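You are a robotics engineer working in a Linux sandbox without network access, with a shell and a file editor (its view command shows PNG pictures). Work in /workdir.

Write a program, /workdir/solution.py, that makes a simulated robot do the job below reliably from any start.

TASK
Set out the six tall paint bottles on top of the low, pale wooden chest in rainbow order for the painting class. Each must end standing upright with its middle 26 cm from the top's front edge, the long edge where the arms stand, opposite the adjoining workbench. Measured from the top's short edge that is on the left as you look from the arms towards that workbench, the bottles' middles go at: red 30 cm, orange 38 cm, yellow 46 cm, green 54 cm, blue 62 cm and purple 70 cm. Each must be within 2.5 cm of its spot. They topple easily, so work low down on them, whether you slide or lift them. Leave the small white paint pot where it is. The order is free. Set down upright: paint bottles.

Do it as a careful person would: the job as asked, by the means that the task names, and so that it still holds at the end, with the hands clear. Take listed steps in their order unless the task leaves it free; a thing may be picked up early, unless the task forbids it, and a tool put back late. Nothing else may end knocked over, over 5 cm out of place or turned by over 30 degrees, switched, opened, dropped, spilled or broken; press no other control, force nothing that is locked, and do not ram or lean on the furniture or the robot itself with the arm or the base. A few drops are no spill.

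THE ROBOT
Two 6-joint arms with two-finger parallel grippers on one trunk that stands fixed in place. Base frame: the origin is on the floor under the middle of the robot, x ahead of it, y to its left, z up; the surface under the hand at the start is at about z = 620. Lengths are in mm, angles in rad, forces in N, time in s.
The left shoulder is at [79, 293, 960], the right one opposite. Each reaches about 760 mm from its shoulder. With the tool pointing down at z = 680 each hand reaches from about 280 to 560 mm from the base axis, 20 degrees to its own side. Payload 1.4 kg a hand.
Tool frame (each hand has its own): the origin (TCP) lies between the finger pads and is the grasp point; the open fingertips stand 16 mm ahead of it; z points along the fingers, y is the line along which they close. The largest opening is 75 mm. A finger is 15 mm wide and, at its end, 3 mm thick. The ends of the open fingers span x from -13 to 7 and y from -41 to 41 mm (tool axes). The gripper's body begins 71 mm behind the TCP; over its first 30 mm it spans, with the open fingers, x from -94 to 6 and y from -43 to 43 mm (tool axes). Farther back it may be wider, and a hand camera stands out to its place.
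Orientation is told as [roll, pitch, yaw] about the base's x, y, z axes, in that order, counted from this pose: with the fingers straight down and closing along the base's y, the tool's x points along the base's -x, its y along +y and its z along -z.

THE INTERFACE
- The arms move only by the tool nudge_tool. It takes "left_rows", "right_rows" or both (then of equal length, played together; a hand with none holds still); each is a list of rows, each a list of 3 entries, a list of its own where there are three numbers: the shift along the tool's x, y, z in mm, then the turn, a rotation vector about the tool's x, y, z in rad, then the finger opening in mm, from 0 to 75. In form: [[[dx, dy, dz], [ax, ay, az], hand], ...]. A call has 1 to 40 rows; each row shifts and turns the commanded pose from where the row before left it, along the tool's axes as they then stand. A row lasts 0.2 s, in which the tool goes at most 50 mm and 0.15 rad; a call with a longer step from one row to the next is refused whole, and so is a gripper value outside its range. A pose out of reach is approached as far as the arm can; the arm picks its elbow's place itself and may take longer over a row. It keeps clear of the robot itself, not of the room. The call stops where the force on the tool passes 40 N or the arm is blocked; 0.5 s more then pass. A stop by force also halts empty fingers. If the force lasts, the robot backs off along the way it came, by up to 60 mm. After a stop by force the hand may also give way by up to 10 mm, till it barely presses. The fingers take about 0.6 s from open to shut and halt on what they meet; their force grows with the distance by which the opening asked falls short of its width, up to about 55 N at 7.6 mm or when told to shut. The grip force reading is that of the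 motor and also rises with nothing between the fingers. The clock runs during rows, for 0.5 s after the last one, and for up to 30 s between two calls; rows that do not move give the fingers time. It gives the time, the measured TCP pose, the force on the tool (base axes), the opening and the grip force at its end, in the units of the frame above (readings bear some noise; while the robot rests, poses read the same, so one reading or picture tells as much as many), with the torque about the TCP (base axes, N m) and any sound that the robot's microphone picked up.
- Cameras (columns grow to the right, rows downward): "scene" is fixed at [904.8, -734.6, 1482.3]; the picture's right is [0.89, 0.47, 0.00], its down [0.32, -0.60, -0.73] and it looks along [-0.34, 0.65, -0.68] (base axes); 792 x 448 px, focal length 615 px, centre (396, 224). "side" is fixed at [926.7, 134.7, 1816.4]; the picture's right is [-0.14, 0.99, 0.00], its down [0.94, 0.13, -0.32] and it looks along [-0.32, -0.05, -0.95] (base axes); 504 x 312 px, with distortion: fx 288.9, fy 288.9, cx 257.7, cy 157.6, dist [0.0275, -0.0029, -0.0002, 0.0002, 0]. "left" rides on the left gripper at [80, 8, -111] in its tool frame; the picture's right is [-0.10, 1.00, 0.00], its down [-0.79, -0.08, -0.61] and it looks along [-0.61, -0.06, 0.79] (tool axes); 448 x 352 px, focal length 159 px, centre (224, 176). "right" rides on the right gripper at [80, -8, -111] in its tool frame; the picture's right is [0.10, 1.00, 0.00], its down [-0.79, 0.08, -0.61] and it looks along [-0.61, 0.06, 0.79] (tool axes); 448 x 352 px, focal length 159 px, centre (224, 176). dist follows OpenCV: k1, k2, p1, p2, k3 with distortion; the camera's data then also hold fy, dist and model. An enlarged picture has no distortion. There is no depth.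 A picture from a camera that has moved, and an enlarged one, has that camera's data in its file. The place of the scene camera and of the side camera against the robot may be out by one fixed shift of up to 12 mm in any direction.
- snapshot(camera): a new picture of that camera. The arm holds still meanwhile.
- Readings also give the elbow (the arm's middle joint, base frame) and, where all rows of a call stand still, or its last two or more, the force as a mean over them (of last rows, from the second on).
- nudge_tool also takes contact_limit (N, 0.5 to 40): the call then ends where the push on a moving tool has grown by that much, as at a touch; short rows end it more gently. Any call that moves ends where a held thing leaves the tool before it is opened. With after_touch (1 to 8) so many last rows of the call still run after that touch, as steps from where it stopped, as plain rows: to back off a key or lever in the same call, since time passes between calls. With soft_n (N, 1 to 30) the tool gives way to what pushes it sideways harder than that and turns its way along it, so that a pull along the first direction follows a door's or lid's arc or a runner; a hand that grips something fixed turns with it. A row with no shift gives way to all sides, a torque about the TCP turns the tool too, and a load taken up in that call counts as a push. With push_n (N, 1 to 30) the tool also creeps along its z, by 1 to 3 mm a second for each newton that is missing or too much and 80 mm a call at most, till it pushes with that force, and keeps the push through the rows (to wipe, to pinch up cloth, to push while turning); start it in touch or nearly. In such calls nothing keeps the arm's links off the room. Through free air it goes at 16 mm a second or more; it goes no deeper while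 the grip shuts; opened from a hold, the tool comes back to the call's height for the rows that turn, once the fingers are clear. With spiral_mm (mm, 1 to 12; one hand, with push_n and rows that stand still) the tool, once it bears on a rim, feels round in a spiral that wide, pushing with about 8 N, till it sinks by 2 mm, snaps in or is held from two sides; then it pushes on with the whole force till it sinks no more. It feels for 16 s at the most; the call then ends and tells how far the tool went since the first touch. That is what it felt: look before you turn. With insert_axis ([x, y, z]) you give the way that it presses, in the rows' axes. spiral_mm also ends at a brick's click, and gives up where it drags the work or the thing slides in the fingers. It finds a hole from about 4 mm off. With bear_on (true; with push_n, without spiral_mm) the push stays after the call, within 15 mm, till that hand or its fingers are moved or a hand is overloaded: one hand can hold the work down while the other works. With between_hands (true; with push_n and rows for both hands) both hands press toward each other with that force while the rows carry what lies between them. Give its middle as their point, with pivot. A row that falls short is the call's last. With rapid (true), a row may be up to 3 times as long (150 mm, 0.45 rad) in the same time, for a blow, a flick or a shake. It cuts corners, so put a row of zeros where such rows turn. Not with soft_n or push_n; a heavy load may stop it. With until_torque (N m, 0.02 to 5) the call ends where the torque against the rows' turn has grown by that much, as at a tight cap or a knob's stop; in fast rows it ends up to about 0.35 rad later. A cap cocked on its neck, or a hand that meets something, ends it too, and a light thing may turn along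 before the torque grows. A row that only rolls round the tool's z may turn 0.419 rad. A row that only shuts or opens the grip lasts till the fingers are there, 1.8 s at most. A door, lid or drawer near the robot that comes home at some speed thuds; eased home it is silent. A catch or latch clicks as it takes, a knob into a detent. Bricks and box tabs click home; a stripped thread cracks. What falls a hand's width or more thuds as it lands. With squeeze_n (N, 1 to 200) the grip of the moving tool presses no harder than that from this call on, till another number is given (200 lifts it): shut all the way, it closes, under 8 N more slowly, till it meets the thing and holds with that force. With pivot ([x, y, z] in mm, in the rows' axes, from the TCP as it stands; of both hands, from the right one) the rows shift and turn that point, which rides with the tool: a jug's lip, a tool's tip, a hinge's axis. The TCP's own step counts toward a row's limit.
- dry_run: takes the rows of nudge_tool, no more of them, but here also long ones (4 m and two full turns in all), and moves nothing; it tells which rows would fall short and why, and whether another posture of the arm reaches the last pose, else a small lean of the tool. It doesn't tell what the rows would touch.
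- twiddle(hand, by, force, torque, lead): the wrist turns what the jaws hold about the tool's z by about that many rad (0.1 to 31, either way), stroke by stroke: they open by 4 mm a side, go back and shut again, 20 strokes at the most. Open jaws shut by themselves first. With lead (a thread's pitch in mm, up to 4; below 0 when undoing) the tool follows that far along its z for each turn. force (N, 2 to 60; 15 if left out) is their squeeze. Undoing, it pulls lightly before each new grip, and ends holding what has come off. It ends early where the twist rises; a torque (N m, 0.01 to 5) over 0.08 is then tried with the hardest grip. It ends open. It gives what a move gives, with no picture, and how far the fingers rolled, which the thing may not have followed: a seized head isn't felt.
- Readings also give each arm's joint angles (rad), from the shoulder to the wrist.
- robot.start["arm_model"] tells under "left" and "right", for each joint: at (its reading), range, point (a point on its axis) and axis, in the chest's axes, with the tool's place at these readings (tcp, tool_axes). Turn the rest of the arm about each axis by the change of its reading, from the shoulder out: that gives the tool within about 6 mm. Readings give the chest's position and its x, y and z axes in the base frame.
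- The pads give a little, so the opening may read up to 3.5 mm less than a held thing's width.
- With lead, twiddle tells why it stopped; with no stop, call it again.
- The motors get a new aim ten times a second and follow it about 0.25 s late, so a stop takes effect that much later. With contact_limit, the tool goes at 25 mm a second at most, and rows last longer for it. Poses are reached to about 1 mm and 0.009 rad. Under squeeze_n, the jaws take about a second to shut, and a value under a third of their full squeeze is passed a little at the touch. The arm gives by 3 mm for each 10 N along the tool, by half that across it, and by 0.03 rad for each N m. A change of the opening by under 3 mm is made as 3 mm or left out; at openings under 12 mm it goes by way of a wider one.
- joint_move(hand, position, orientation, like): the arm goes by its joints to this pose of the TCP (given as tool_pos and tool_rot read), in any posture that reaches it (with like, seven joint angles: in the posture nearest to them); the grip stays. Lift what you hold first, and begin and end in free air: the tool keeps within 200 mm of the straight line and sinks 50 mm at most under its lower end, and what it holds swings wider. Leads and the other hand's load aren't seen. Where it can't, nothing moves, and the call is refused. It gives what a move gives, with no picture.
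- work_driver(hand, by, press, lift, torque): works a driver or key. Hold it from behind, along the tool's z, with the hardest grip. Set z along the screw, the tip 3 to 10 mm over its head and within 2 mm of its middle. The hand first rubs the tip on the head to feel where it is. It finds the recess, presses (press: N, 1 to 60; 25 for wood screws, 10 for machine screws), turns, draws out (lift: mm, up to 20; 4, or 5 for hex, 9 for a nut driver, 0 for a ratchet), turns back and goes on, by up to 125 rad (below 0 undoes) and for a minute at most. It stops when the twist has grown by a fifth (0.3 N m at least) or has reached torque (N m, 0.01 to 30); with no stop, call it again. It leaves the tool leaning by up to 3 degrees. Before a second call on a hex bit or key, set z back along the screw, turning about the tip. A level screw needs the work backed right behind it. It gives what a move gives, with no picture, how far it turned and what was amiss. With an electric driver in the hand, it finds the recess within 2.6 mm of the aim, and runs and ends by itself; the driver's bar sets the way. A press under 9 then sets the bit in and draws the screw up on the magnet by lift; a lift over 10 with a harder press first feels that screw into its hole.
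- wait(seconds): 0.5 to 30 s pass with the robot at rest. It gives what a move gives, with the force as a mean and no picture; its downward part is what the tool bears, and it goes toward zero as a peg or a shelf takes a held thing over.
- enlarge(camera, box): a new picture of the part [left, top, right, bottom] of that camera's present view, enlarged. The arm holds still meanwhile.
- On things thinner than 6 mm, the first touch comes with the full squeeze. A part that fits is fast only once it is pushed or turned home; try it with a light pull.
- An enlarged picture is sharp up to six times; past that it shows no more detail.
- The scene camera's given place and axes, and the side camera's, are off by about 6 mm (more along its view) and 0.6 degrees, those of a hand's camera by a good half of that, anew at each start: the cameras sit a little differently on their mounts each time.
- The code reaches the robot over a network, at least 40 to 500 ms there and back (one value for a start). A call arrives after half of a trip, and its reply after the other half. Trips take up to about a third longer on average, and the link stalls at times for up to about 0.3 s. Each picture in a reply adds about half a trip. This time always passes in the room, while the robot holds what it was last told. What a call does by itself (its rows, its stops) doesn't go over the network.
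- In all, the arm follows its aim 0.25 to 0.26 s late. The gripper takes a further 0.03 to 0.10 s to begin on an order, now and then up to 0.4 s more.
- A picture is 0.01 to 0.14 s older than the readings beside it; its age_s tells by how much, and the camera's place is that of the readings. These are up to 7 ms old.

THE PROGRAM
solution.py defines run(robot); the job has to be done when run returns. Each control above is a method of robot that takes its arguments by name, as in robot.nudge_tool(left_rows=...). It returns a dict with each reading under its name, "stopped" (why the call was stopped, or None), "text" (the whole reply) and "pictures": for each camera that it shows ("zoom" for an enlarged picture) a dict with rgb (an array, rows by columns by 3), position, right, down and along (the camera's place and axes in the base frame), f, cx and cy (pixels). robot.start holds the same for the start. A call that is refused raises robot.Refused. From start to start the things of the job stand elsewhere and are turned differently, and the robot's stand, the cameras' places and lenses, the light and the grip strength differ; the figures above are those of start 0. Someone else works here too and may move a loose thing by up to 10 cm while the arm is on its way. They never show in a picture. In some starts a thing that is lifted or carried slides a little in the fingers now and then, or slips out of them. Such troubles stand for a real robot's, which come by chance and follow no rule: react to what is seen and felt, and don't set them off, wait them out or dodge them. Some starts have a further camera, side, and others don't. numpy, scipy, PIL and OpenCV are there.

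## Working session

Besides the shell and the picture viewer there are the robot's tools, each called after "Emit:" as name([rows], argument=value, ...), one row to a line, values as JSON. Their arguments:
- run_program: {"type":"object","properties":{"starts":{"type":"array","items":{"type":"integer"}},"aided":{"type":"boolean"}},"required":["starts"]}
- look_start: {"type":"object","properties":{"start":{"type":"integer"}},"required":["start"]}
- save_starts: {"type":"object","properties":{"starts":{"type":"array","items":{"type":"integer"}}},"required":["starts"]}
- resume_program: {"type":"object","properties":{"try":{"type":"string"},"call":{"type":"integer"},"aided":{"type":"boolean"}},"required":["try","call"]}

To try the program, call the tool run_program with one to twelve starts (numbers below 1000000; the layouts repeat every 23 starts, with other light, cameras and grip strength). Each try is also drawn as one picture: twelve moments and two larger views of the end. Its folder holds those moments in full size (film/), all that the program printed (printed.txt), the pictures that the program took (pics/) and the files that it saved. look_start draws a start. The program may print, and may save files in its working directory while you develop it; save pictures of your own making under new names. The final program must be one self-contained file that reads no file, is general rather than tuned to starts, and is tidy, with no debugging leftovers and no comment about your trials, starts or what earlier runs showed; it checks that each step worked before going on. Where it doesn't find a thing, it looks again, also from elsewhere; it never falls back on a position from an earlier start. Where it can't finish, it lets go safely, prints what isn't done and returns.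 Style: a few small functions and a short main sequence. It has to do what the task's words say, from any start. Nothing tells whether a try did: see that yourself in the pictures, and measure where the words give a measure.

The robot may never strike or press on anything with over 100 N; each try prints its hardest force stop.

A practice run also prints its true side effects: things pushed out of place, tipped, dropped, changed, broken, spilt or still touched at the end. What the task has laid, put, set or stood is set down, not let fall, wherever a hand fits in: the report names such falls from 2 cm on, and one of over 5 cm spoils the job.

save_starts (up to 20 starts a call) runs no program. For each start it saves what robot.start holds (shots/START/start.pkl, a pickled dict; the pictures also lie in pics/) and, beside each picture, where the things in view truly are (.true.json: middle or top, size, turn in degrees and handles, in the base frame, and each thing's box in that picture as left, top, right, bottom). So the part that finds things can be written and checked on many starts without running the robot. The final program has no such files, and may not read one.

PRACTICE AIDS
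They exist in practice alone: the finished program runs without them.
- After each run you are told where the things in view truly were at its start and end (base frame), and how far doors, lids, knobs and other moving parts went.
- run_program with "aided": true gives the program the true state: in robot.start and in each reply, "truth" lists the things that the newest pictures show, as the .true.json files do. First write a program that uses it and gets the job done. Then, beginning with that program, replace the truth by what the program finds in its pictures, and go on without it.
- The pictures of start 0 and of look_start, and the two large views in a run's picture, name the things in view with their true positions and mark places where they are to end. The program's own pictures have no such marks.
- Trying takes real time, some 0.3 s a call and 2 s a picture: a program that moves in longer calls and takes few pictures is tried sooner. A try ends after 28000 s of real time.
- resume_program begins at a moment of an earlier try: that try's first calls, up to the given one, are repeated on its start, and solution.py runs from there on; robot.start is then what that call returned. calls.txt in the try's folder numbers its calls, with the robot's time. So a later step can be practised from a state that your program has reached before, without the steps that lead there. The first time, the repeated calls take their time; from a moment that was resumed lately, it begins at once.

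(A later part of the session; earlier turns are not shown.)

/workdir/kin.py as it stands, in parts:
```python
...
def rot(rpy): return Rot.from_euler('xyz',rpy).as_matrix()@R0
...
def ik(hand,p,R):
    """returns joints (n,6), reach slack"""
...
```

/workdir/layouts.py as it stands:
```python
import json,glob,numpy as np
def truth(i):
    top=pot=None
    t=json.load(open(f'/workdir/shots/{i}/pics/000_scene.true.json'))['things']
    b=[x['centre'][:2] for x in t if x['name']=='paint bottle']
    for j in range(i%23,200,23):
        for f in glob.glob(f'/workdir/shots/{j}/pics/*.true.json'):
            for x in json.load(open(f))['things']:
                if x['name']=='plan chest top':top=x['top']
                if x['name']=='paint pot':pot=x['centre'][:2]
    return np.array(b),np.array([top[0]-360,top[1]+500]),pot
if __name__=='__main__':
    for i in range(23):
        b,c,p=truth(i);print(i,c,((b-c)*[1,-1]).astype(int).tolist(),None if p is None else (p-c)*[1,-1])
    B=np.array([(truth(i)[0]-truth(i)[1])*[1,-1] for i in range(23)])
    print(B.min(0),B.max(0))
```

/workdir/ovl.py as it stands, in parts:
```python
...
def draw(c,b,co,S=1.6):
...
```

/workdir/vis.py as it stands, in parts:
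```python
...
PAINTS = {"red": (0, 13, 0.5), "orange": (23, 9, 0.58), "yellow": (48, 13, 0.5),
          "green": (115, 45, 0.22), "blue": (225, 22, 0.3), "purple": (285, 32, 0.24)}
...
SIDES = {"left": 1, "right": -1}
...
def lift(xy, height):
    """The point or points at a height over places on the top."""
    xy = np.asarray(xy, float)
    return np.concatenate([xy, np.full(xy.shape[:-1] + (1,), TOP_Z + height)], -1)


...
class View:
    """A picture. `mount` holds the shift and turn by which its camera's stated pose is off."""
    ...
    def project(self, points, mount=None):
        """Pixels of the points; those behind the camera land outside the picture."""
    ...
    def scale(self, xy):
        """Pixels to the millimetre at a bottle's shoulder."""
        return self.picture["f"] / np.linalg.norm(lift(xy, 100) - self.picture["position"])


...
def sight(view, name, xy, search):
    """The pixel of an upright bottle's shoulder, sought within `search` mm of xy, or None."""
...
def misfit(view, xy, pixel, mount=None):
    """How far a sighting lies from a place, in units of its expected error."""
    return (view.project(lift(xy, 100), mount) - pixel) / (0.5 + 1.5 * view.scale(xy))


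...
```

```bash
cd /workdir && cat > diag2.py <<'E'
from vis import *
import pickle,sys,time,glob
from layouts import truth
from scipy.optimize import least_squares
np.set_printoptions(precision=1,suppress=True,linewidth=170)
for i in [13,2,1,0]:
    shots,_=pickle.load(open(f'runs/007_start{i}/shots.pkl','rb'));b,co,pot=truth(i%23);b=b.astype(float)
    for cam in SIDES:
        for tag,n,c in shots:
            if n!=cam: continue
            m=np.zeros(6);v=View(n,c,m)
            for search,soft in ((100,6),(50,2),(20,1)):
                S=[(p,sight(v,n,p,search)) for n,p in zip(PAINTS,b)];S=[s for s in S if s[1] is not None]
                m[:]=least_squares(lambda e:np.concatenate([misfit(v,p,px,e) for p,px in S]+[e/[5,5,5,.08,.08,.08]]),m,loss='cauchy',f_scale=soft,x_scale='jac').x
            A=np.array([c['right'],c['down'],c['along']])
            print(i,cam,tag,len(S),m[:3],np.degrees(m[3:]),'res',np.array([np.linalg.norm(px-v.project(lift(p,100))) for p,px in S]),'orth',np.round(np.abs(A@A.T-np.eye(3)).max(),4),np.linalg.det(A).round(3),c['f'],c.get('dist'))
E
python3 diag2.py; cat solution.py
```

```text
13 left start 5 [ 4.  -1.5 -0.4] [0.8 0.4 1.8] res [0.4 0.2 0.2 0.1 0.4] orth 0.0001 1.0 158.6 None
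13 left 0 2 [ 1.6 -0.  -1.1] [1.6 0.2 2.2] res [0.5 0.2] orth 0.0001 1.0 158.6 None
13 left 1 2 [ 0.1 -0.   0.1] [0.2 0.1 1.5] res [0. 0.] orth 0.0001 1.0 158.6 None
13 left 3 6 [ 3.4 -1.1  0.7] [ 1.  -1.   0.7] res [0.4 0.3 0.6 0.2 0.5 1.1] orth 0.0001 1.0 158.6 None
13 left 4 6 [ 3.2 -2.6 -3.6] [ 1.6 -0.2  1.6] res [0.4 0.1 1.  1.8 0.2 0.4] orth 0.0001 1.0 158.6 None
13 left 5 4 [ 1.2 -0.6  0.3] [ 0.8 -0.9  0.4] res [0.2 0.2 0.7 0.1] orth 0.0001 1.0 158.6 None
13 left end 4 [ 1.3 -0.3  0.1] [ 0.8 -0.9  0.5] res [0.3 0.2 0.7 0. ] orth 0.0001 1.0 158.6 None
13 right start 5 [-3.1  2.  -0.3] [ 2.9 -0.1  1. ] res [0.3 0.2 0.8 1.1 0.4] orth 0.0001 1.0 158.6 None
13 right 0 3 [-0.7  0.3  3.9] [ 4.3 -0.6 -2.2] res [0.2 0.4 1. ] orth 0.0001 1.0 158.6 None
13 right 1 3 [ 0.4 -0.1 17.9] [-0.8 -1.8 -3.7] res [0.1 0.2 0.3] orth 0.0001 1.0 158.6 None
13 right 3 6 [-0.8 -6.1  2.2] [-2.9  1.2  4.1] res [0.3 0.1 0.1 0.6 0.1 0.4] orth 0.0001 1.0 158.6 None
13 right 4 6 [-3.9 -7.5  0.2] [4.2 1.1 2.7] res [0.2 0.5 0.5 0.4 0.5 0.8] orth 0.0002 1.0 158.6 None
13 right 5 5 [-1.3 -0.2  1. ] [-0.9  3.1  4.5] res [0.3 0.8 0.6 0.2 0.5] orth 0.0002 1.0 158.6 None
13 right end 5 [-1.4 -0.2  1. ] [-0.9  3.1  4.5] res [0.3 0.8 0.7 0.2 0.5] orth 0.0002 1.0 158.6 None
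2 left start 4 [ 1.7 -1.8  0. ] [2.8 2.  2.1] res [0.4 0.3 0.2 0.3] orth 0.0001 1.0 158.6 None
2 left 0 1 [ 0.3 -0.5 -0. ] [5.1 1.2 2.9] res [0.1] orth 0.0001 1.0 158.6 None
2 left 1 1 [ 0.5 -0.2  0.2] [0.2 2.9 2.3] res [0.] orth 0.0001 1.0 158.6 None
2 left 3 1 [-0.1 -0.1  0. ] [ 1.2 -1.7 -0.1] res [0.] orth 0.0001 1.0 158.6 None
2 left 4 6 [  1.7 -17.2  -0.9] [ 3.5 -0.8  0.2] res [0.5 0.4 0.6 0.9 0.2 0.5] orth 0.0001 1.0 158.6 None
2 left 5 2 [-0.2  0.2  1. ] [ 1.2 -1.8 -0.4] res [1.4 0.5] orth 0.0001 1.0 158.6 None
2 left end 2 [-0.2  0.2  1. ] [ 1.2 -1.9 -0.6] res [1.4 0.5] orth 0.0001 1.0 158.6 None
2 right start 5 [-1.2  0.3 -0.4] [ 0.9  1.3 -3. ] res [0.5 0.4 0.3 0.1 0.2] orth 0.0001 1.0 158.6 None
2 right 0 2 [-0.1 -0.5  0.3] [ 1.9  0.8 -4.5] res [0.1 0.1] orth 0.0001 1.0 158.6 None
2 right 1 6 [-0.3 -0.6  1. ] [-1.1  0.6 -4.3] res [0.3 0.5 0.3 1.  0.7 0.5] orth 0.0001 1.0 158.6 None
2 right 3 5 [-1.  -1.7 -1. ] [-1.   2.1 -1.5] res [0.7 0.  0.3 1.  0.2] orth 0.0001 1.0 158.6 None
2 right 4 4 [-1.4 -3.6 -1.6] [ 2.1  1.4 -2.3] res [1.7 0.4 0.2 0.1] orth 0.0001 1.0 158.6 None
2 right 5 4 [-0.1 -0.2 -1.2] [-0.7  2.9 -1.4] res [0.5 0.2 0.1 0.1] orth 0.0001 1.0 158.6 None
2 right end 4 [-0.1 -0.2 -1.3] [-0.7  2.9 -1.3] res [0.5 0.2 0.1 0.1] orth 0.0001 1.0 158.6 None
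1 left start 6 [ 2.3 -2.2  2.9] [-0.8 -1.2  1.6] res [0.3 0.2 0.5 1.1 0.4 0.1] orth 0.0002 1.0 158.6 None
1 left 0 2 [-0.  -0.1  0. ] [-0.1 -0.9  1.6] res [0.1 0.1] orth 0.0001 1.0 158.6 None
1 left 1 4 [ 0.8 -0.6  1.3] [ 1.4 -0.9  0.3] res [0.6 0.3 0.8 0.3] orth 0.0002 1.0 158.6 None
1 left 3 6 [ 2.1 -1.5  2.4] [-0.1 -0.4  3.5] res [0.2 0.3 0.7 1.1 0.2 0.2] orth 0.0001 1.0 158.6 None
1 left 4 4 [-0.1 -0.4  2.4] [-0.9 -1.   2.9] res [0.3 0.4 0.3 0.6] orth 0.0001 1.0 158.6 None
1 left 5 4 [ 0.2 -1.   0.5] [-0.8 -0.1  3.1] res [0.4 0.5 0.5 0.4] orth 0.0001 1.0 158.6 None
1 left end 4 [ 0.2 -1.   0.6] [-0.8 -0.1  3.1] res [0.4 0.5 0.5 0.4] orth 0.0001 1.0 158.6 None
1 right start 5 [ 0.1 -7.9  1.1] [-2.5  2.4  0.6] res [0.3 0.5 0.1 0.6 0.3] orth 0.0001 1.0 158.6 None
1 right 0 2 [-1.   0.1 -0.3] [-0.9  2.7  0.7] res [0.3 0.4] orth 0.0002 1.0 158.6 None
1 right 1 2 [ 0.4 -1.1 -2.3] [3.4 0.4 0.1] res [0.6 0.5] orth 0.0001 1.0 158.6 None
1 right 3 3 [-1.  -0.8 -0.8] [-1.4 -1.  -4. ] res [0.1 0.1 0.3] orth 0.0001 1.0 158.6 None
1 right 4 5 [ 1.2 -0.1 -1.5] [-3.3  2.1 -2.1] res [0.3 0.1 0.3 0.3 0.4] orth 0.0001 1.0 158.6 None
1 right 5 4 [-1.4 -1.3 -1.7] [-2.7 -0.8 -3.6] res [0.3 0.1 0.4 0.4] orth 0.0001 1.0 158.6 None
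1 right end 4 [-1.1 -1.3 -1.7] [-2.7 -0.8 -3.6] res [0.3 0.1 0.3 0.4] orth 0.0001 1.0 158.6 None
0 left start 5 [ 5.2 -5.3 11.5] [-1.6 -1.4  2.9] res [0.3 0.2 0.3 0.7 0.4] orth 0.0001 1.0 158.6 None
0 left 0 2 [ 0.2 -0.8  6.9] [-0.9 -1.   3.1] res [0.4 0.4] orth 0.0001 1.0 158.6 None
0 left 3 5 [ 4.1  0.6 12.2] [ 0.7 -1.3  4.4] res [0.5 0.2 0.6 0.4 0.7] orth 0.0001 1.0 158.6 None
0 left 4 5 [ 2.3 -0.6  9.1] [-1.  -1.3  3.9] res [0.8 0.3 0.3 0.4 0.5] orth 0.0001 1.0 158.6 None
0 left 5 5 [ 0.5 -0.5  9.5] [-0.3 -0.5  3.9] res [0.2 0.4 0.5 0.  0.1] orth 0.0001 1.0 158.6 None
0 left end 5 [ 0.3 -0.7  9.3] [-0.3 -0.4  3.9] res [0.2 0.4 0.4 0.1 0.3] orth 0.0001 1.0 158.6 None
0 right start 5 [-6.4 -2.4 -0.2] [-0.3  2.1 -4.5] res [0.2 0.2 0.7 0.5 0.4] orth 0.0001 1.0 158.6 None
0 right 0 3 [-6.3  0.3 -2.2] [ 0.6  2.2 -4.3] res [0.2 0.2 0.3] orth 0.0001 1.0 158.6 None
0 right 1 2 [-0.2  0.3 -2.5] [ 0.5  2.3 -4.4] res [0.4 0.3] orth 0.0001 1.0 158.6 None
0 right 3 6 [-10.3  -0.2   0.6] [ 1.   3.  -4.4] res [0.7 1.8 0.8 1.4 0.3 0.3] orth 0.0001 1.0 158.6 None
0 right 4 5 [-2.5 -1.3 -1.5] [ 0.3  1.6 -5.3] res [0.9 0.4 0.1 0.7 0.4] orth 0.0001 1.0 158.6 None
0 right 5 4 [-1.9 -0.1 -0.4] [ 0.4  2.1 -4.5] res [0.2 0.3 0.9 0.1] orth 0.0001 1.0 158.6 None
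0 right end 4 [-1.9 -0.1 -0.4] [ 0.4  2.1 -4.5] res [0.2 0.3 0.9 0.2] orth 0.0001 1.0 158.6 None
import numpy as np
from scipy.spatial.transform import Rotation as Rot
R0=np.diag([-1.,1,-1])
def rot(rpy): return Rot.from_euler('xyz',rpy).as_matrix()@R0
def rpy(R): return Rot.from_matrix(R@R0).as_euler('xyz')
def fk(m,q,chest=np.array([0,0,960.])):
    R=np.eye(3);t=np.zeros(3);pts=[]
    for i in range(7):
        a=np.array(m['axis'][i]);p=np.array(m['point'][i])
        pts.append(R@p+t+chest)
        if not a.any(): continue
        Ri=Rot.from_rotvec(a/np.linalg.norm(a)*(q[i]-m['at'][i])).as_matrix()
        t=t+R@(p-Ri@p);R=R@Ri
    return R@np.array(m['tcp'])+t+chest,R@np.array(m['tool_axes']).T,np.array(pts)

SIDE={'left':1,'right':-1}
def ik(hand,p,R):
    """returns joints (n,6), reach slack"""
    p=np.asarray(p,float);x,y,z=R[...,:,0],R[...,:,1],R[...,:,2]
    W=p-44*x-166.3*z-np.array([60,300*SIDE[hand],960.])
    az=np.arctan2(W[...,1],W[...,0]);c,s=np.cos(az),np.sin(az)
    fw=lambda v:v[...,0]*c+v[...,1]*s
    lat=lambda v:-v[...,0]*s+v[...,1]*c
    dip=np.arctan2(-z[...,2],fw(z))
    swing=np.arcsin(np.clip(lat(z),-1,1))
    roll=np.arctan2(-(x[...,2]*np.cos(dip)+fw(x)*np.sin(dip))*0+ (fw(y)*np.sin(dip)+y[...,2]*np.cos(dip)),-(fw(x)*np.sin(dip)+x[...,2]*np.cos(dip)))
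    r=fw(W)-20-74*np.cos(dip);h=W[...,2]+74*np.sin(dip)
    d=np.hypot(r,h);L1,L2=264,252.2
    a=np.arccos(np.clip((L1**2+d**2-L2**2)/(2*L1*d),-1,1))
    b=np.arccos(np.clip((L1**2+L2**2-d**2)/(2*L1*L2),-1,1))
    q2=np.pi/2-np.arctan2(h,r)-a
    q4=np.pi-b+0.2402
    q5=dip-(q2+q4-np.pi/2)
    return np.stack([-SIDE[hand]*az,q2,q4,q5,np.pi/2+SIDE[hand]*swing,-SIDE[hand]*roll],-1),L1+L2-d
import pickle
TOUR=[(470,120,900,-35,10),(400,30,900,-30,70),(450,150,920,10,-20),(450,300,880,-30,-90),(330,200,870,-55,-30),(480,400,950,-10,-60),(300,420,1080,-30,-45)]
def run(robot):
    shots=[('start',n,c) for n,c in robot.start['pictures'].items()]
    def go(h,k):
        x,y,z,p,w=TOUR[k];s=SIDE[h]
        try:r=robot.joint_move(hand=h,position=[x,y*s,z],orientation=[0,np.radians(p),np.radians(w*s)])
        except robot.Refused as e:print(h,k,'refused',e);return False
        if r['stopped']:print(h,k,r['stopped'])
        return True
    go('right',-1)
    for h in SIDE:
        for k in range(len(TOUR)):
            if go(h,k):shots.append((k,h,robot.snapshot(camera=h)['pictures'][h]))
    for n in robot.start['pictures']:
        r=robot.snapshot(camera=n);shots.append(('end',n,r['pictures'][n]))
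    pickle.dump((shots,r.get('truth')),open('shots.pkl','wb'))
```

```bash
cd /workdir && cat > diag3.py <<'E'
from vis import *
import pickle,sys,time,glob
from layouts import truth
from kin import rot
from scipy.optimize import least_squares
np.set_printoptions(precision=1,suppress=True,linewidth=190)
TOUR=[(470,120,900,-35,10),(400,30,900,-30,70),(450,150,920,10,-20),(450,300,880,-30,-90),(330,200,870,-55,-30),(480,400,950,-10,-60),(300,420,1080,-30,-45)]
for i in [13,1,0,3]:
    shots,_=pickle.load(open(f'runs/007_start{i}/shots.pkl','rb'));b,co,pot=truth(i%23);b=b.astype(float)
    st=pickle.load(open(f'shots/{i}/start.pkl','rb'))
    for cam in SIDES:
        for tag,n,c in shots:
            if n!=cam or tag=='end': continue
            m=np.zeros(6);v=View(n,c,m)
            for search,soft in ((100,6),(50,2),(20,1)):
                S=[(p,sight(v,n,p,search)) for n,p in zip(PAINTS,b)];S=[s for s in S if s[1] is not None]
                m[:]=least_squares(lambda e:np.concatenate([misfit(v,p,px,e) for p,px in S]+[e/[3,3,3,.08,.08,.08]]),m,loss='cauchy',f_scale=soft,x_scale='jac').x
            A=np.array([c['right'],c['down'],c['along']])
            if tag=='start': P=np.array(st[cam+'_tool_pos']);R=rot(st[cam+'_tool_rot'])
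            else:
                x,y,z,p,w=TOUR[tag];s=SIDES[cam];P=np.array([x,y*s,z]);R=rot([0,np.radians(p),np.radians(w*s)])
            print(i,cam,tag,len(S),'cam',np.degrees(m[3:]),'base',np.degrees(m[3:]@A),'stated',(c['position']-P)@R,(100*A@R).ravel())
E
python3 diag3.py; cat runs/007_start13/calls.txt | head -30; ls runs/007_start13 runs/007_start13/pics; cat runs/007_start13/pics/*right.json | head -40
```

```text
13 left start 5 cam [0.9 0.5 1.9] base [ 1.6  0.8 -1.2] stated [  79.7    6.7 -111. ] [ -9.9  99.5  -0.1 -78.6  -7.9 -61.4 -61.1  -6.   79. ]
13 left 0 2 cam [1.6 0.3 2.2] base [ 2.   1.8 -0.3] stated [  79.5    7.1 -109.4] [-10.3  99.5  -0.1 -79.5  -8.3 -60.  -59.7  -6.1  80. ]
13 left 1 2 cam [0.2 0.1 1.5] base [ 0.4  1.4 -0.4] stated [  77.3    9.9 -113.4] [ -9.9  99.5   1.2 -79.5  -7.2 -60.3 -59.9  -6.9  79.8]
13 left 3 6 cam [ 1.  -0.8  0.7] base [ 1.  -0.4 -1. ] stated [  81.5    6.5 -109.6] [ -9.   99.6   1.2 -79.4  -6.5 -60.4 -60.1  -6.4  79.7]
13 left 4 6 cam [ 1.8 -0.1  1.8] base [2.5 0.5 0.1] stated [  78.5    7.5 -111.1] [ -9.9  99.5   0.8 -79.1  -7.4 -60.7 -60.3  -6.6  79.5]
13 left 5 4 cam [ 0.8 -0.9  0.4] base [ 0.7  0.6 -0.9] stated [  79.     4.6 -113.3] [ -9.5  99.5  -0.9 -78.3  -8.1 -61.6 -61.4  -5.2  78.7]
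13 right start 5 cam [ 2.7 -0.3  1. ] base [ 0.2  2.8 -0.9] stated [  80.5   -9.1 -109.7] [  9.6  99.5   0.  -78.6   7.6 -61.3 -61.    5.9  79. ]
13 right 0 3 cam [ 4.1 -0.6 -2.3] base [-2.   4.3 -0.1] stated [  76.5   -8.8 -113.3] [  9.3  99.6  -1.1 -78.4   6.6 -61.7 -61.4   6.6  78.7]
13 right 1 3 cam [-0.9 -1.8 -3.7] base [-2.5  3.4 -0.1] stated [  81.1   -3.2 -115.2] [  6.5  99.6  -5.6 -81.2   2.1 -58.3 -58.    8.3  81.1]
13 right 3 6 cam [-2.8  1.2  4.1] base [ 2.4  4.5 -0.4] stated [  82.7   -9.1 -107.3] [  8.8  99.6  -1.  -79.    6.3 -61.1 -60.7   6.2  79.2]
13 right 4 6 cam [4.2 1.  2.6] base [-0.2  5.   0.7] stated [  80.7   -9.2 -110.5] [  9.4  99.6   0.3 -79.2   7.7 -60.5 -60.3   5.5  79.6]
13 right 5 5 cam [-0.9  3.   4.5] base [ 3.   4.4 -0.7] stated [  80.4   -6.4 -110.5] [  9.3  99.6   0.8 -78.3   7.8 -61.7 -61.4   5.1  78.7]
1 left start 6 cam [-0.6 -1.   1.7] base [ 0.2 -0.6 -1.9] stated [  79.9    6.9 -111.3] [ -9.7  99.5   0.1 -78.7  -7.6 -61.2 -60.9  -6.   79.1]
1 left 0 2 cam [-0.1 -0.9  1.6] base [ 1.2  0.1 -1.4] stated [  80.     6.6 -109.1] [-10.4  99.5  -0.  -79.4  -8.3 -60.3 -60.   -6.2  79.8]
1 left 1 4 cam [ 1.4 -0.9  0.4] base [-1.3  0.6 -0.9] stated [  77.4   10.6 -113.6] [-10.1  99.5   1.1 -79.6  -7.5 -60.1 -59.7  -6.9  79.9]
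1 left 3 6 cam [-0.1 -0.3  3.6] base [-0.3 -3.2 -1.7] stated [  81.4    6.9 -108.1] [ -8.7  99.6   1.7 -79.1  -5.8 -60.9 -60.5  -6.6  79.3]
1 left 4 4 cam [-1.  -1.   2.9] base [ 2.  -2.4 -0.9] stated [  77.9    7.4 -110.8] [ -9.9  99.5   0.1 -78.7  -7.8 -61.2 -60.9  -6.1  79.1]
1 left 5 4 cam [-0.7 -0.1  3.2] base [ 0.3 -2.4 -2.2] stated [  79.     3.7 -113.1] [ -9.3  99.6  -0.6 -78.3  -7.7 -61.7 -61.5  -5.3  78.7]
1 right start 5 cam [-2.3  2.3  0.5] base [ 2.4 -2.1  1. ] stated [  80.6   -9.2 -109.8] [  9.8  99.5  -0.1 -78.8   7.7 -61.1 -60.8   6.1  79.1]
1 right 0 2 cam [-0.9  2.6  0.6] base [ 1.3 -0.9  2.4] stated [  76.7  -10.5 -113.3] [  9.8  99.5  -0.9 -78.6   7.2 -61.4 -61.1   6.7  78.9]
1 right 1 2 cam [3.6 0.4 0.1] base [3.3 1.3 0.2] stated [  77.7  -13.1 -111.1] [ 10.3  99.5  -0.8 -79.3   7.7 -60.4 -60.    6.9  79.7]
1 right 3 3 cam [-1.3 -1.1 -4.2] base [ 1.7 -4.2  0.7] stated [  82.1   -8.4 -107.1] [  8.6  99.6  -1.5 -79.4   6.  -60.4 -60.1   6.4  79.7]
1 right 4 5 cam [-3.2  2.2 -2. ] base [-0.1 -3.7  2.4] stated [  78.6  -10.3 -109.1] [ 10.   99.5   0.  -78.7   8.  -61.2 -60.9   6.1  79.1]
1 right 5 4 cam [-2.7 -0.8 -3.7] base [ 1.  -4.1  1.9] stated [  78.9   -7.5 -110.6] [  9.8  99.5   0.1 -78.3   7.8 -61.7 -61.4   6.   78.7]
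0 left start 5 cam [-0.9 -1.   3.1] base [ 1. -1. -3.] stated [  79.7    6.7 -111.4] [ -9.7  99.5  -0.1 -78.7  -7.7 -61.2 -60.9  -5.9  79.1]
0 left 0 2 cam [-1.2 -0.6  3. ] base [ 2.8 -0.8 -1.5] stated [  79.8    7.8 -113.1] [-10.   99.5   0.6 -78.7  -7.5 -61.2 -60.9  -6.6  79.1]
0 left 3 5 cam [ 0.7 -1.   4.6] base [ 0.5 -3.9 -2.7] stated [  78.9    5.1 -113.3] [ -9.5  99.6  -0.5 -79.   -7.8 -60.9 -60.6  -5.4  79.3]
0 left 4 5 cam [-1.  -1.1  4. ] base [ 2.8 -3.  -1. ] stated [  77.6    7.9 -110.9] [ -9.7  99.5   0.5 -78.9  -7.4 -61.  -60.6  -6.3  79.3]
0 left 5 5 cam [-0.2 -0.4  3.9] base [ 0.9 -2.4 -2.9] stated [  79.4    5.1 -113.4] [ -9.3  99.6  -0.5 -78.6  -7.7 -61.4 -61.2  -5.3  78.9]
0 right start 5 cam [-0.   2.  -4.5] base [-1.2 -0.2  4.8] stated [  80.4   -9.  -109.5] [  9.9  99.5  -0.  -78.6   7.8 -61.3 -61.    6.1  79. ]
0 right 0 3 cam [ 0.7  2.3 -4.2] base [-3.2  1.2  3.4] stated [  80.8   -9.3 -107.6] [ 10.1  99.5  -0.2 -79.3   7.9 -60.4 -60.    6.3  79.7]
0 right 1 2 cam [ 0.6  2.3 -4.4] base [-0.7  3.2  3.9] stated [  77.7  -12.  -111.6] [  9.8  99.5  -1.2 -79.7   7.1 -60.  -59.6   6.9  80. ]
0 right 3 6 cam [ 1.1  2.9 -4.4] base [-1.  -3.   4.3] stated [  82.1   -8.7 -107.1] [  8.6  99.6  -1.4 -79.1   6.  -60.9 -60.6   6.3  79.3]
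0 right 4 5 cam [ 0.3  1.5 -5.4] base [-4.8 -2.7  1.3] stated [  79.8  -10.1 -109.4] [ 10.   99.5  -0.4 -78.8   7.7 -61.1 -60.8   6.4  79.1]
0 right 5 4 cam [ 0.4  2.  -4.5] base [-1.3 -1.6  4.5] stated [  79.4   -6.1 -111.5] [  9.6  99.5   1.1 -78.3   8.2 -61.7 -61.5   5.   78.7]
3 left start 4 cam [1.  1.4 4.5] base [ 3.9  0.6 -2.6] stated [  79.7    6.5 -111.2] [ -9.8  99.5   0.1 -78.7  -7.7 -61.3 -60.9  -6.1  79. ]
3 left 0 2 cam [0.8 0.1 5.4] base [ 5.1  1.3 -1.5] stated [  81.     5.5 -109.4] [-10.3  99.5   0.3 -79.2  -8.1 -60.5 -60.1  -6.5  79.6]
3 left 3 5 cam [ 3.1 -2.7  0.6] base [ 3.3  0.2 -2.6] stated [  78.4    5.3 -113.4] [ -9.9  99.5   0.  -79.   -7.9 -60.8 -60.5  -6.1  79.4]
3 left 4 4 cam [2.4 0.5 3.5] base [4.2 0.  0.8] stated [  78.2    7.8 -111.2] [ -9.3  99.6   0.6 -79.   -7.  -61.  -60.6  -6.1  79.3]
3 left 5 6 cam [ 2.8 -1.9  1.6] base [ 2.6  1.3 -2.5] stated [  79.3    4.5 -112.7] [ -9.5  99.5  -0.6 -78.4  -7.9 -61.6 -61.3  -5.4  78.8]
3 right start 4 cam [-1.5 -0.7 -2.1] base [-1.7 -1.7  1.3] stated [  80.6   -9.3 -109.4] [  9.8  99.5   0.1 -78.6   7.8 -61.3 -61.    5.9  79. ]
3 right 0 1 cam [-0.5 -1.2 -0.3] base [-0.7 -0.5 -1. ] stated [  80.   -10.  -107.4] [ 10.3  99.5  -0.1 -78.8   8.1 -61.  -60.7   6.3  79.2]
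3 right 1 2 cam [-0.7  0.6 -0.2] base [-0.6 -0.4  0.7] stated [  77.   -12.4 -111.3] [  9.9  99.5  -1.  -79.5   7.3 -60.3 -59.9   6.8  79.8]
3 right 3 4 cam [ 0.7  0.5 -2.4] base [-0.6 -2.1  1.3] stated [  82.    -8.9 -107.2] [  9.   99.6  -0.8 -79.3   6.7 -60.5 -60.2   6.1  79.6]
3 right 4 6 cam [-0.5 -0.6 -2.4] base [-1.6 -1.8 -0.7] stated [  79.6  -10.3 -109.4] [ 10.2  99.5   0.1 -78.7   8.2 -61.2 -60.9   6.2  79.1]
3 right 5 4 cam [ 0.2 -0.3 -1.9] base [-0.8 -1.4  1.1] stated [  79.3   -6.2 -111.7] [  9.6  99.5   1.  -78.5   8.2 -61.4 -61.2   5.1  78.9]
1 1.4 s joint_move
2 1.7 s snapshot
3 3.4 s joint_move
4 3.6 s snapshot
5 6.4 s joint_move
6 6.6 s snapshot
7 8.6 s joint_move
8 8.9 s snapshot
9 11.2 s joint_move
10 11.5 s snapshot
11 13.1 s joint_move
12 13.5 s snapshot
13 15.1 s joint_move
14 15.4 s snapshot
15 18.2 s joint_move
16 18.4 s snapshot
17 20.4 s joint_move
18 20.7 s snapshot
19 23.0 s joint_move
20 23.3 s snapshot
21 24.1 s snapshot
22 24.5 s snapshot
23 24.9 s snapshot
24 25.4 s snapshot
runs/007_start13:
calls.txt
film
film.png
pics
printed.txt
shots.pkl
solution.py

runs/007_start13/pics:
000_left.json
000_left.png
000_right.json
000_right.png
000_scene.json
000_scene.png
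000_side.json
000_side.png
003_left.json
003_left.png
005_left.json
005_left.png
009_left.json
009_left.png
011_left.json
011_left.png
013_left.json
013_left.png
017_right.json
017_right.png
019_right.json
019_right.png
023_right.json
023_right.png
025_right.json
025_right.png
027_right.json
027_right.png
030_scene.json
030_scene.png
031_right.json
031_right.png
032_left.json
032_left.png
033_side.json
033_side.png
{"position": [273.3, -184.7, 1015.4], "right": [-0.0956, 0.9953, 0.0112], "down": [0.7821, 0.0683, 0.6193], "along": [0.6157, 0.068, -0.7851], "f": 158.6, "cx": 224.0, "cy": 176.0, "age_s": 0.035}{"position": [342.8, -106.5, 948.9], "right": [0.092, 0.9948, -0.0442], "down": [0.2957, 0.0151, 0.9551], "along": [0.9509, -0.101, -0.2928], "f": 158.6, "cx": 224.0, "cy": 176.0, "age_s": 0.031}{"position": [353.3, 89.0, 959.2], "right": [0.9073, 0.4202, 0.0156], "down": [0.1604, -0.3799, 0.911], "along": [0.3887, -0.8241, -0.4121], "f": 158.6, "cx": 224.0, "cy": 176.0, "age_s": 0.022}{"position": [459.1, -425.3, 931.6], "right": [-0.9961, -0.0811, -0.0348], "down": [-0.063, 0.3785, 0.9235], "along": [-0.0617, 0.922, -0.3821], "f": 158.6, "cx": 224.0, "cy": 176.0, "age_s": 0.019}{"position": [216.1, -276.4, 867.3], "right": [-0.5426, 0.8363, -0.0787], "down": [-0.0739, 0.0458, 0.9962], "along": [0.8366, 0.5465, 0.0369], "f": 158.6, "cx": 224.0, "cy": 176.0, "age_s": 0.021}{"position": [436.4, -488.4, 1044.9], "right": [-0.9072, 0.4199, -0.0241], "down": [0.2646, 0.6144, 0.7432], "along": [0.3269, 0.6679, -0.6686], "f": 158.6, "cx": 224.0, "cy": 176.0, "age_s": 0.04}{"position": [436.4, -488.4, 1044.9], "right": [-0.9072, 0.4199, -0.0241], "down": [0.2646, 0.6144, 0.7432], "along": [0.3269, 0.6679, -0.6686], "f": 158.6, "cx": 224.0, "cy": 176.0, "age_s": 0.045}
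```

```bash
cd /workdir && cat > diag4.py <<'E'
from vis import *
import pickle,sys,time,glob
from layouts import truth
from scipy.optimize import least_squares
np.set_printoptions(precision=1,suppress=True,linewidth=190)
def proj(c,P,e):
    A=np.array([c['right'],c['down'],c['along']])
    pos=np.array(c['position'])+e[:3]@A+e[6:9]
    M=Rotation.from_rotvec(e[9:12]).as_matrix()@A.T@Rotation.from_rotvec(e[3:6]).as_matrix()
    l=(P-pos)@M
    return l[...,:2]/l[...,2:]*c['f']*(1+e[12])+[c['cx']-.5,c['cy']-.5]
DATA={}
for i in [0,1,2,3,5,8,10,13,14,16,21,22]:
    shots,_=pickle.load(open(f'runs/007_start{i}/shots.pkl','rb'));b,co,pot=truth(i%23);b=b.astype(float)
    for cam in SIDES:
        obs=[]
        for tag,n,c in shots:
            if n!=cam or tag=='end': continue
            m=np.zeros(6);v=View(n,c,m)
            for search,soft in ((100,6),(50,2),(20,1)):
                S=[(p,sight(v,n,p,search)) for n,p in zip(PAINTS,b)];S=[s for s in S if s[1] is not None]
                m[:]=least_squares(lambda e:np.concatenate([misfit(v,p,px,e) for p,px in S]+[e/[5,5,5,.08,.08,.08]]),m,loss='cauchy',f_scale=soft,x_scale='jac').x
            obs+=[(tag,c,lift(p,100),px,v.scale(p)) for p,px in S]
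        DATA[i,cam]=obs
pickle.dump(DATA,open('obs.pkl','wb'))
for (i,cam),obs in DATA.items():
    out=[]
    for sp in ([8]*3+[.06]*3+[1e-3]*3+[1e-5]*3+[1e-5],[8]*3+[.06]*3+[8]*3+[.06]*3+[1e-5]):
        f=lambda e:np.concatenate([(proj(c,P,e)-px)/(0.5+1.5*s) for _,c,P,px,s in obs]+[e/sp])
        e=np.zeros(13)
        for soft in (10,3,1):r=least_squares(f,e,loss='cauchy',f_scale=soft,x_scale=sp);e=r.x
        res=np.hypot(*r.fun[:-13].reshape(-1,2).T);out.append(np.percentile(res,[50,90]))
    print(i,cam,len(obs),*out,'cam',e[:3],np.degrees(e[3:6]),'base',e[6:9],np.degrees(e[9:12]))
E
python3 diag4.py
```

```text
0 left 22 [1.7 2.8] [0.5 1.1] cam [ 6.2  0.1 12.1] [ 0.3 -1.7  2.9] base [-2.4  0.8 -1.5] [-0.2 -1.5 -0. ]
0 right 25 [1.2 2.6] [0.8 2.7] cam [-10.   -1.2   0.1] [ 0.2  3.2 -4.3] base [ 1.7 -1.2 -2.9] [-0.1 -0.2 -0.2]
1 left 26 [2.4 4.6] [0.6 1.5] cam [4.3 0.3 0.9] [ 0.4 -0.7  1.9] base [-2.5 -0.4 -5.7] [-1.  -1.5 -0.2]
1 right 21 [5.6 8.8] [1. 3.] cam [-18.5   1.6  -0.8] [0.7 1.8 0.1] base [-12.8  13.1 -11. ] [ 1.6 -4.1  0.2]
2 left 15 [ 6.5 18.6] [0.7 3.1] cam [ -7.  -17.3 -18.9] [-6.1 -0.3  0.1] base [21.5  0.1 -0.8] [5.1 7.9 0. ]
2 right 26 [5.  9.9] [1.1 3. ] cam [ -0.9   0.5 -11.3] [-3.1  2.  -3.2] base [ 8.4 -0.8 -9.9] [-0.7  4.  -0.6]
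3 left 21 [ 4.  13.3] [1.3 5.2] cam [ 6. -0.  4.] [-1.8 -4.2  2.4] base [-0.1  0.9 -5.8] [4.1 1.9 2.4]
3 right 21 [2.  3.9] [0.9 2.7] cam [ 2.8 -0.1  9.8] [ 0.3  0.6 -1.6] base [ 0.4 -7.1 -2.2] [ 0.4 -1.  -0.4]
5 left 22 [4.1 7.1] [1.2 2.4] cam [ 2.6  1.6 14.2] [ 2.3 -0.1  1.4] base [-10.4  -0.5  -2.6] [-2.1 -4.3 -0.2]
5 right 24 [3.2 5.7] [0.6 1.7] cam [ 0.8 -4.8 -2. ] [ 0.4 -0.1  0.2] base [-3.9  1.9 -3. ] [ 1.  -1.7  0.3]
8 left 21 [1.9 4.8] [0.7 1.9] cam [ 4.7 -3.6 -1.9] [-0.2  0.5 -0.2] base [-0.7 -4.1 -7.4] [-1.1 -0.7 -0.8]
8 right 21 [1.4 3.7] [0.5 0.9] cam [ 1.2  0.8 -7.4] [ 0.1  1.5 -1.4] base [-2.   2.8 -7. ] [ 0.5 -0.9  0.2]
10 left 19 [ 7.5 11.1] [1.  3.5] cam [ 9.6  4.9 -3.8] [-2.8 -3.2  2.4] base [  1.   -1.5 -16.5] [1.4 3.9 3.8]
10 right 16 [0.9 2.1] [0.4 1.5] cam [ 1.2 -0.5 -9.8] [-0.5 -0.1 -0.4] base [ 2.1 -3.1 -4.3] [0.1 0.1 0.3]
13 left 25 [2.6 4.9] [0.7 1.9] cam [ 4.4  1.5 -3.6] [-0.7 -1.2  1.7] base [ 0.6  1.8 -8.1] [0.9 1.3 0.7]
13 right 28 [10.8 14.3] [1.8 5.6] cam [-12.3  10.4 -18.9] [-4.3  1.8  0.5] base [  7.9  15.  -17.1] [-2.7  7.8 -1.7]
14 left 19 [6.8 9.9] [1.1 3.3] cam [-2.  -0.9  8.1] [ 1.4 -0.8  2. ] base [ 0.2 11.2  3.1] [-0.6 -2.1 -0.4]
14 right 22 [1.5 3.1] [0.6 1.6] cam [ 4.2 -3.  -4.7] [-0.7  0.5 -0.9] base [ 3.  -2.8 -3.2] [-0.1 -0.3  0.2]
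16 left 19 [1.5 4.2] [0.5 1.7] cam [ 4.   0.7 -0.2] [ 0.3  0.5 -0.6] base [-4.2 -3.5 -2.9] [-0.3 -1.5 -0.3]
16 right 26 [4.6 9.2] [1.4 5.1] cam [  0.    0.4 -13.5] [-2.7 -1.6  2. ] base [  5.    2.9 -11. ] [-0.4  3.5  0.5]
21 left 21 [1.6 5.8] [0.9 3.3] cam [ 8.2 -1.   0.1] [-1.7 -0.4  0.9] base [ 2.7 -3.4 -7.3] [ 0.3  1.7 -0.7]
21 right 25 [ 8.7 11.5] [1.9 4.5] cam [11.7 -6.8 -3.8] [-3.2 -1.2  0.1] base [ 15.6 -12.9  -9.6] [-1.8  5.5  0.1]
22 left 18 [2.  3.4] [0.7 1.8] cam [ 2.5 -1.6  1.5] [ 1.  -0.2  0.2] base [-6.4 -2.1 -1.5] [-0.  -2.3  0.2]
22 right 28 [3.3 5.5] [1.4 3.5] cam [-6.   3.1 -3.6] [-1.   1.2  0.8] base [ 5.4 -1.9 -7.6] [-0.9  1.9  0.5]
```

```bash
cd /workdir && cat > diag5.py <<'E'
import pickle,numpy as np
from scipy.optimize import least_squares
from scipy.spatial.transform import Rotation
from kin import *
np.set_printoptions(precision=1,suppress=True,linewidth=190)
DATA=pickle.load(open('obs.pkl','rb'))
st=pickle.load(open('shots/0/start.pkl','rb'))
print(st['arm_model']['right'])
def mount(h):
    c=st['pictures'][h];R=rot(st[h+'_tool_rot']);A=np.array([c['right'],c['down'],c['along']])
    return (np.array(c['position'])-st[h+'_tool_pos'])@R,A@R
def joints(h,c):
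    t,AR=mount(h);A=np.array([c['right'],c['down'],c['along']]);R=A.T@AR
    p=np.array(c['position'])-R@t
    q,_=ik(h,p,R);return np.insert(q,2,0),p,R
def axes(h,q):
    m=st['arm_model'][h];R=np.eye(3);t=np.zeros(3);out=[]
    for i in range(7):
        a=np.array(m['axis'][i]);p=np.array(m['point'][i])
        if not a.any(): continue
        out.append((R@p+t+[0,0,960],R@a))
        Ri=Rotation.from_rotvec(a/np.linalg.norm(a)*(q[i]-m['at'][i])).as_matrix()
        t=t+R@(p-Ri@p);R=R@Ri
    return out
def proj(c,P,e,ax):
    A=np.array([c['right'],c['down'],c['along']]);p0=np.array(c['position'])
    w=sum(d*a for d,(p,a) in zip(e[6:12],ax));dp=sum(d*np.cross(a,p0-p) for d,(p,a) in zip(e[6:12],ax))
    pos=p0+e[:3]@A+dp
    M=Rotation.from_rotvec(w).as_matrix()@A.T@Rotation.from_rotvec(e[3:6]).as_matrix()
    l=(P-pos)@M;r=l[:2]/l[2]
    return r*(1+e[13]*(r@r))*c['f']*(1+e[12])+[c['cx']-.5,c['cy']-.5]+e[14:16]
Z=1e-6
for (i,cam),obs in DATA.items():
    out=[];ax=[axes(cam,joints(cam,o[1])[0]) for o in obs];es=[]
    for sp in ([8]*3+[.06]*3+[Z]*6+[.1,.1,10,10],[8]*3+[.06]*3+[.05]*6+[Z,Z,Z,Z]):
        f=lambda e:np.concatenate([(proj(c,P,e,a)-px)/(0.5+1.5*s) for (_,c,P,px,s),a in zip(obs,ax)]+[e/sp])
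        e=np.zeros(16)
        for soft in (10,3,1):r=least_squares(f,e,loss='cauchy',f_scale=soft,x_scale=sp);e=r.x
        res=np.hypot(*r.fun[:-16].reshape(-1,2).T);out.append(np.percentile(res,[50,90]));es.append(e)
    e=es[1]
    print(i,cam,len(obs),*out,'lens',es[0][12:]*[100,100,1,1],'| cam',e[:3],np.degrees(e[3:6]),'dq',np.degrees(e[6:12]))
E
python3 diag5.py
```

```text
{'at': [0.44611, 0.52465, 0.0, 1.5584, 1.05366, 1.56573, 0.44593], 'range': [[-2.58309, 3.01942], [-1.53589, 2.05949], [0.0, 0.0], [0.03491, 3.05433], [-1.53589, 1.53589], [0.03491, 3.10669], [-2.05949, 2.05949]], 'point': [[60.0, -300.0, -40.9], [78.0, -291.3, 0.0], [78.0, -291.3, 0.0], [197.3, -234.3, 228.5], [416.5, -129.4, 160.7], [452.5, -112.3, 86.9], [416.9, -129.1, 51.4]], 'axis': [[0.0, 0.0, 1.0], [-0.4315, 0.9021, 0.0], [0.0, 0.0, 0.0], [-0.4315, 0.9021, 0.0], [-0.4315, 0.9021, 0.0], [-0.9021, -0.4315, -0.0048], [0.0021, 0.0066, -1.0]], 'slides': [False, False, False, False, False, False, False], 'tcp': [373.2, -128.2, -79.7], 'tool_axes': [[-1.0, -0.0002, -0.0021], [-0.0002, 1.0, 0.0066], [0.0021, 0.0066, -1.0]]}
0 left 22 [1.3 2.5] [0.6 1. ] lens [ 3.4 -1.4  0.9  5.1] | cam [2.4 0.8 9. ] [-0.3 -0.4  1.3] dq [ 0.3 -0.1  0.7 -1.4  0.5 -2.1]
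0 right 25 [1.1 2.6] [0.7 2.1] lens [ 0.3 -0.6 -2.8  1.5] | cam [-2.  -1.6 -4.7] [-0.3  0.6 -1.3] dq [ 0.2  1.  -0.6 -0.2  0.7 -3.5]
1 left 26 [2.2 4.6] [0.8 1.4] lens [-0.7  0.1 -1.8  4.7] | cam [ 0.6 -3.3  1.5] [-0.4 -0.4  1.3] dq [-0.3 -0.1  0.4 -1.1 -0.5 -1.2]
1 right 21 [ 5.4 11. ] [0.7 2.5] lens [ 1.6 -2.7  1.7 -3.1] | cam [-1.7 -5.3 -4.4] [-0.9  0.4 -0.4] dq [-0.  -0.2  1.1 -2.9 -1.9 -0.8]
2 left 15 [2.5 8.8] [0.8 4.7] lens [-16.   14.8  15.5 -18.3] | cam [-4.8  4.2 -8.7] [ 0.6 -0.6  1.4] dq [-1.1  0.8  2.4 -0.2  0.9  0.2]
2 right 26 [3.8 7.9] [1.2 4.6] lens [-13.7  -3.1  -4.1 -14.8] | cam [-0.7  0.1 -2.6] [-0.8  1.1 -1.7] dq [-0.4  0.3 -0.1  1.1 -0.3 -1.7]
3 left 21 [ 5.6 11.1] [1.4 3. ] lens [-6.4 16.7 10.2 -4.5] | cam [-1.1 -1.2  1.9] [-0.4 -0.2  0.8] dq [ 1.1  2.5 -2.2  1.9  3.2 -0.9]
3 right 21 [1.5 3.6] [0.5 1.7] lens [ 1.9 -1.3 -2.7  4.1] | cam [-0.3 -0.5  0.3] [-1.   0.1 -0.8] dq [ 0.2  0.7  0.1 -1.   1.3 -0.5]
5 left 22 [3.8 6.7] [0.9 2.9] lens [-0.5 -7.1 10.2 23.3] | cam [ 2.6 -3.7 11.5] [-0.1  0.3  0.3] dq [ 0.7 -1.   1.  -2.3  0.  -0.8]
5 right 24 [2.8 5.9] [0.8 1.5] lens [ 1.  -2.2  3.9  1.1] | cam [ 1.6 -3.4 -3.1] [ 0.1  0.5 -0.2] dq [-0.4 -0.6  1.  -1.6 -0.9  0.1]
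8 left 21 [1.5 5.1] [0.7 1.6] lens [ 0.7 -0.8 -4.   0.7] | cam [ 0.3 -3.8  1.7] [-0.3  0.   0.5] dq [-0.6  0.7 -0.1 -0.6 -1.5 -0.4]
8 right 21 [1.3 2.7] [0.7 1.1] lens [-2.  -4.6 -0.8  0. ] | cam [ 2.9 -0.5 -6.4] [-0.1  1.6 -1.2] dq [-0.1  0.2  0.9 -1.6 -0.5 -0.5]
10 left 19 [ 5.9 11.6] [1.2 7. ] lens [ -7.8  15.4   0.6 -13.4] | cam [4.  2.1 0.9] [-1.8  0.5  0.7] dq [-1.1  4.6 -3.6  3.6 -0.3 -1.3]
10 right 16 [0.7 1.6] [0.6 1.6] lens [-3.   0.8  1.  -3.2] | cam [-1.  -0.5 -9.1] [-0.5  0.2 -0.2] dq [-0.2  0.3  0.5 -0.8  0.  -0.4]
13 left 25 [2.4 4.3] [1.  1.8] lens [-1.6  6.  -1.3  1. ] | cam [ 3.2 -0.7 -3.9] [-0.1 -0.   0.4] dq [-0.   0.8  0.3 -0.1  0.6 -1.1]
13 right 28 [ 9.  15.6] [1.3 8.3] lens [ -3.5  15.6   3.  -28.7] | cam [-3.7  2.  -1.2] [-1.4  0.3  0.4] dq [-0.8  3.2 -2.9  4.4 -1.4 -0.3]
14 left 19 [6.1 8.3] [0.9 2.4] lens [14.   0.8  0.5 -1.5] | cam [ 1.5 -1.3 -2.8] [-0.3 -0.5  0.5] dq [ 0.8 -0.   0.3 -1.8  1.8 -1.1]
14 right 22 [1.4 2.9] [0.6 1.3] lens [-0.8  0.1 -2.1  2.3] | cam [ 3.  -2.4 -9.1] [-1.   0.5 -0.9] dq [ 0.1  0.6  0.1 -0.7  0.7  0.1]
16 left 19 [1.2 3.1] [0.6 1.8] lens [ 1.7 -2.5  0.1 -0. ] | cam [ 2.7  1.3 -0.5] [-0.2  0.5 -0.7] dq [ 0.4 -0.6  1.5 -1.8  0.1 -0.1]
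16 right 26 [ 4.9 11.2] [1.7 3.5] lens [ -4.3   3.2   3.6 -17.2] | cam [-2.9 -1.4 -3. ] [-1.3 -0.   1.3] dq [-1.   0.2  1.2  0.4 -1.   0.3]
21 left 21 [0.9 4.8] [1.1 2.2] lens [-6.6  9.3 -2.8 -6.1] | cam [ 2.4 -2.1  2.2] [-0.6 -0.2  0.8] dq [-0.5  0.4 -0.1  0.5 -0.8 -1.3]
21 right 25 [ 7.  13.2] [1.6 4.3] lens [ -6.5  44.4  -7.3 -17.6] | cam [-0.5 -4.4  5.9] [-1.6  0.3 -0. ] dq [-0.9  3.  -0.6  1.1  1.1 -0. ]
22 left 18 [1.7 3.4] [0.5 1.2] lens [ 0.9 -1.3 -0.4  4. ] | cam [ 3.7  1.3 -4.2] [ 0.1  0.5 -0.4] dq [ 0.8 -0.5  1.3 -2.   0.9 -0.5]
22 right 28 [2.8 4.6] [0.8 2.2] lens [-3.2  7.8  1.1 -8.2] | cam [ 0.9  8.4 -3. ] [ 0.3  0.4 -0.1] dq [ 0.3 -0.3  2.5 -1.7  1.   0.1]
```

```bash
cd /workdir && cat > v1.py <<'E'
from ovl import *
import sys
i=int(sys.argv[1]);cam=sys.argv[2]
shots,_=pickle.load(open(f'runs/007_start{i}/shots.pkl','rb'));b,co,pot=truth(i%23)
ims=[draw({k:(np.array(v) if k!='f' else v) for k,v in c.items()},b,co,1.4) for t,n,c in shots if n==cam][:6]
while len(ims)<6: ims.append(ims[0]*0)
cv2.imwrite('m0.png',np.vstack([np.hstack(ims[i:i+3]) for i in range(0,6,3)])[:,:,::-1])
E
python3 v1.py 13 right
```

```text
(no output)
```

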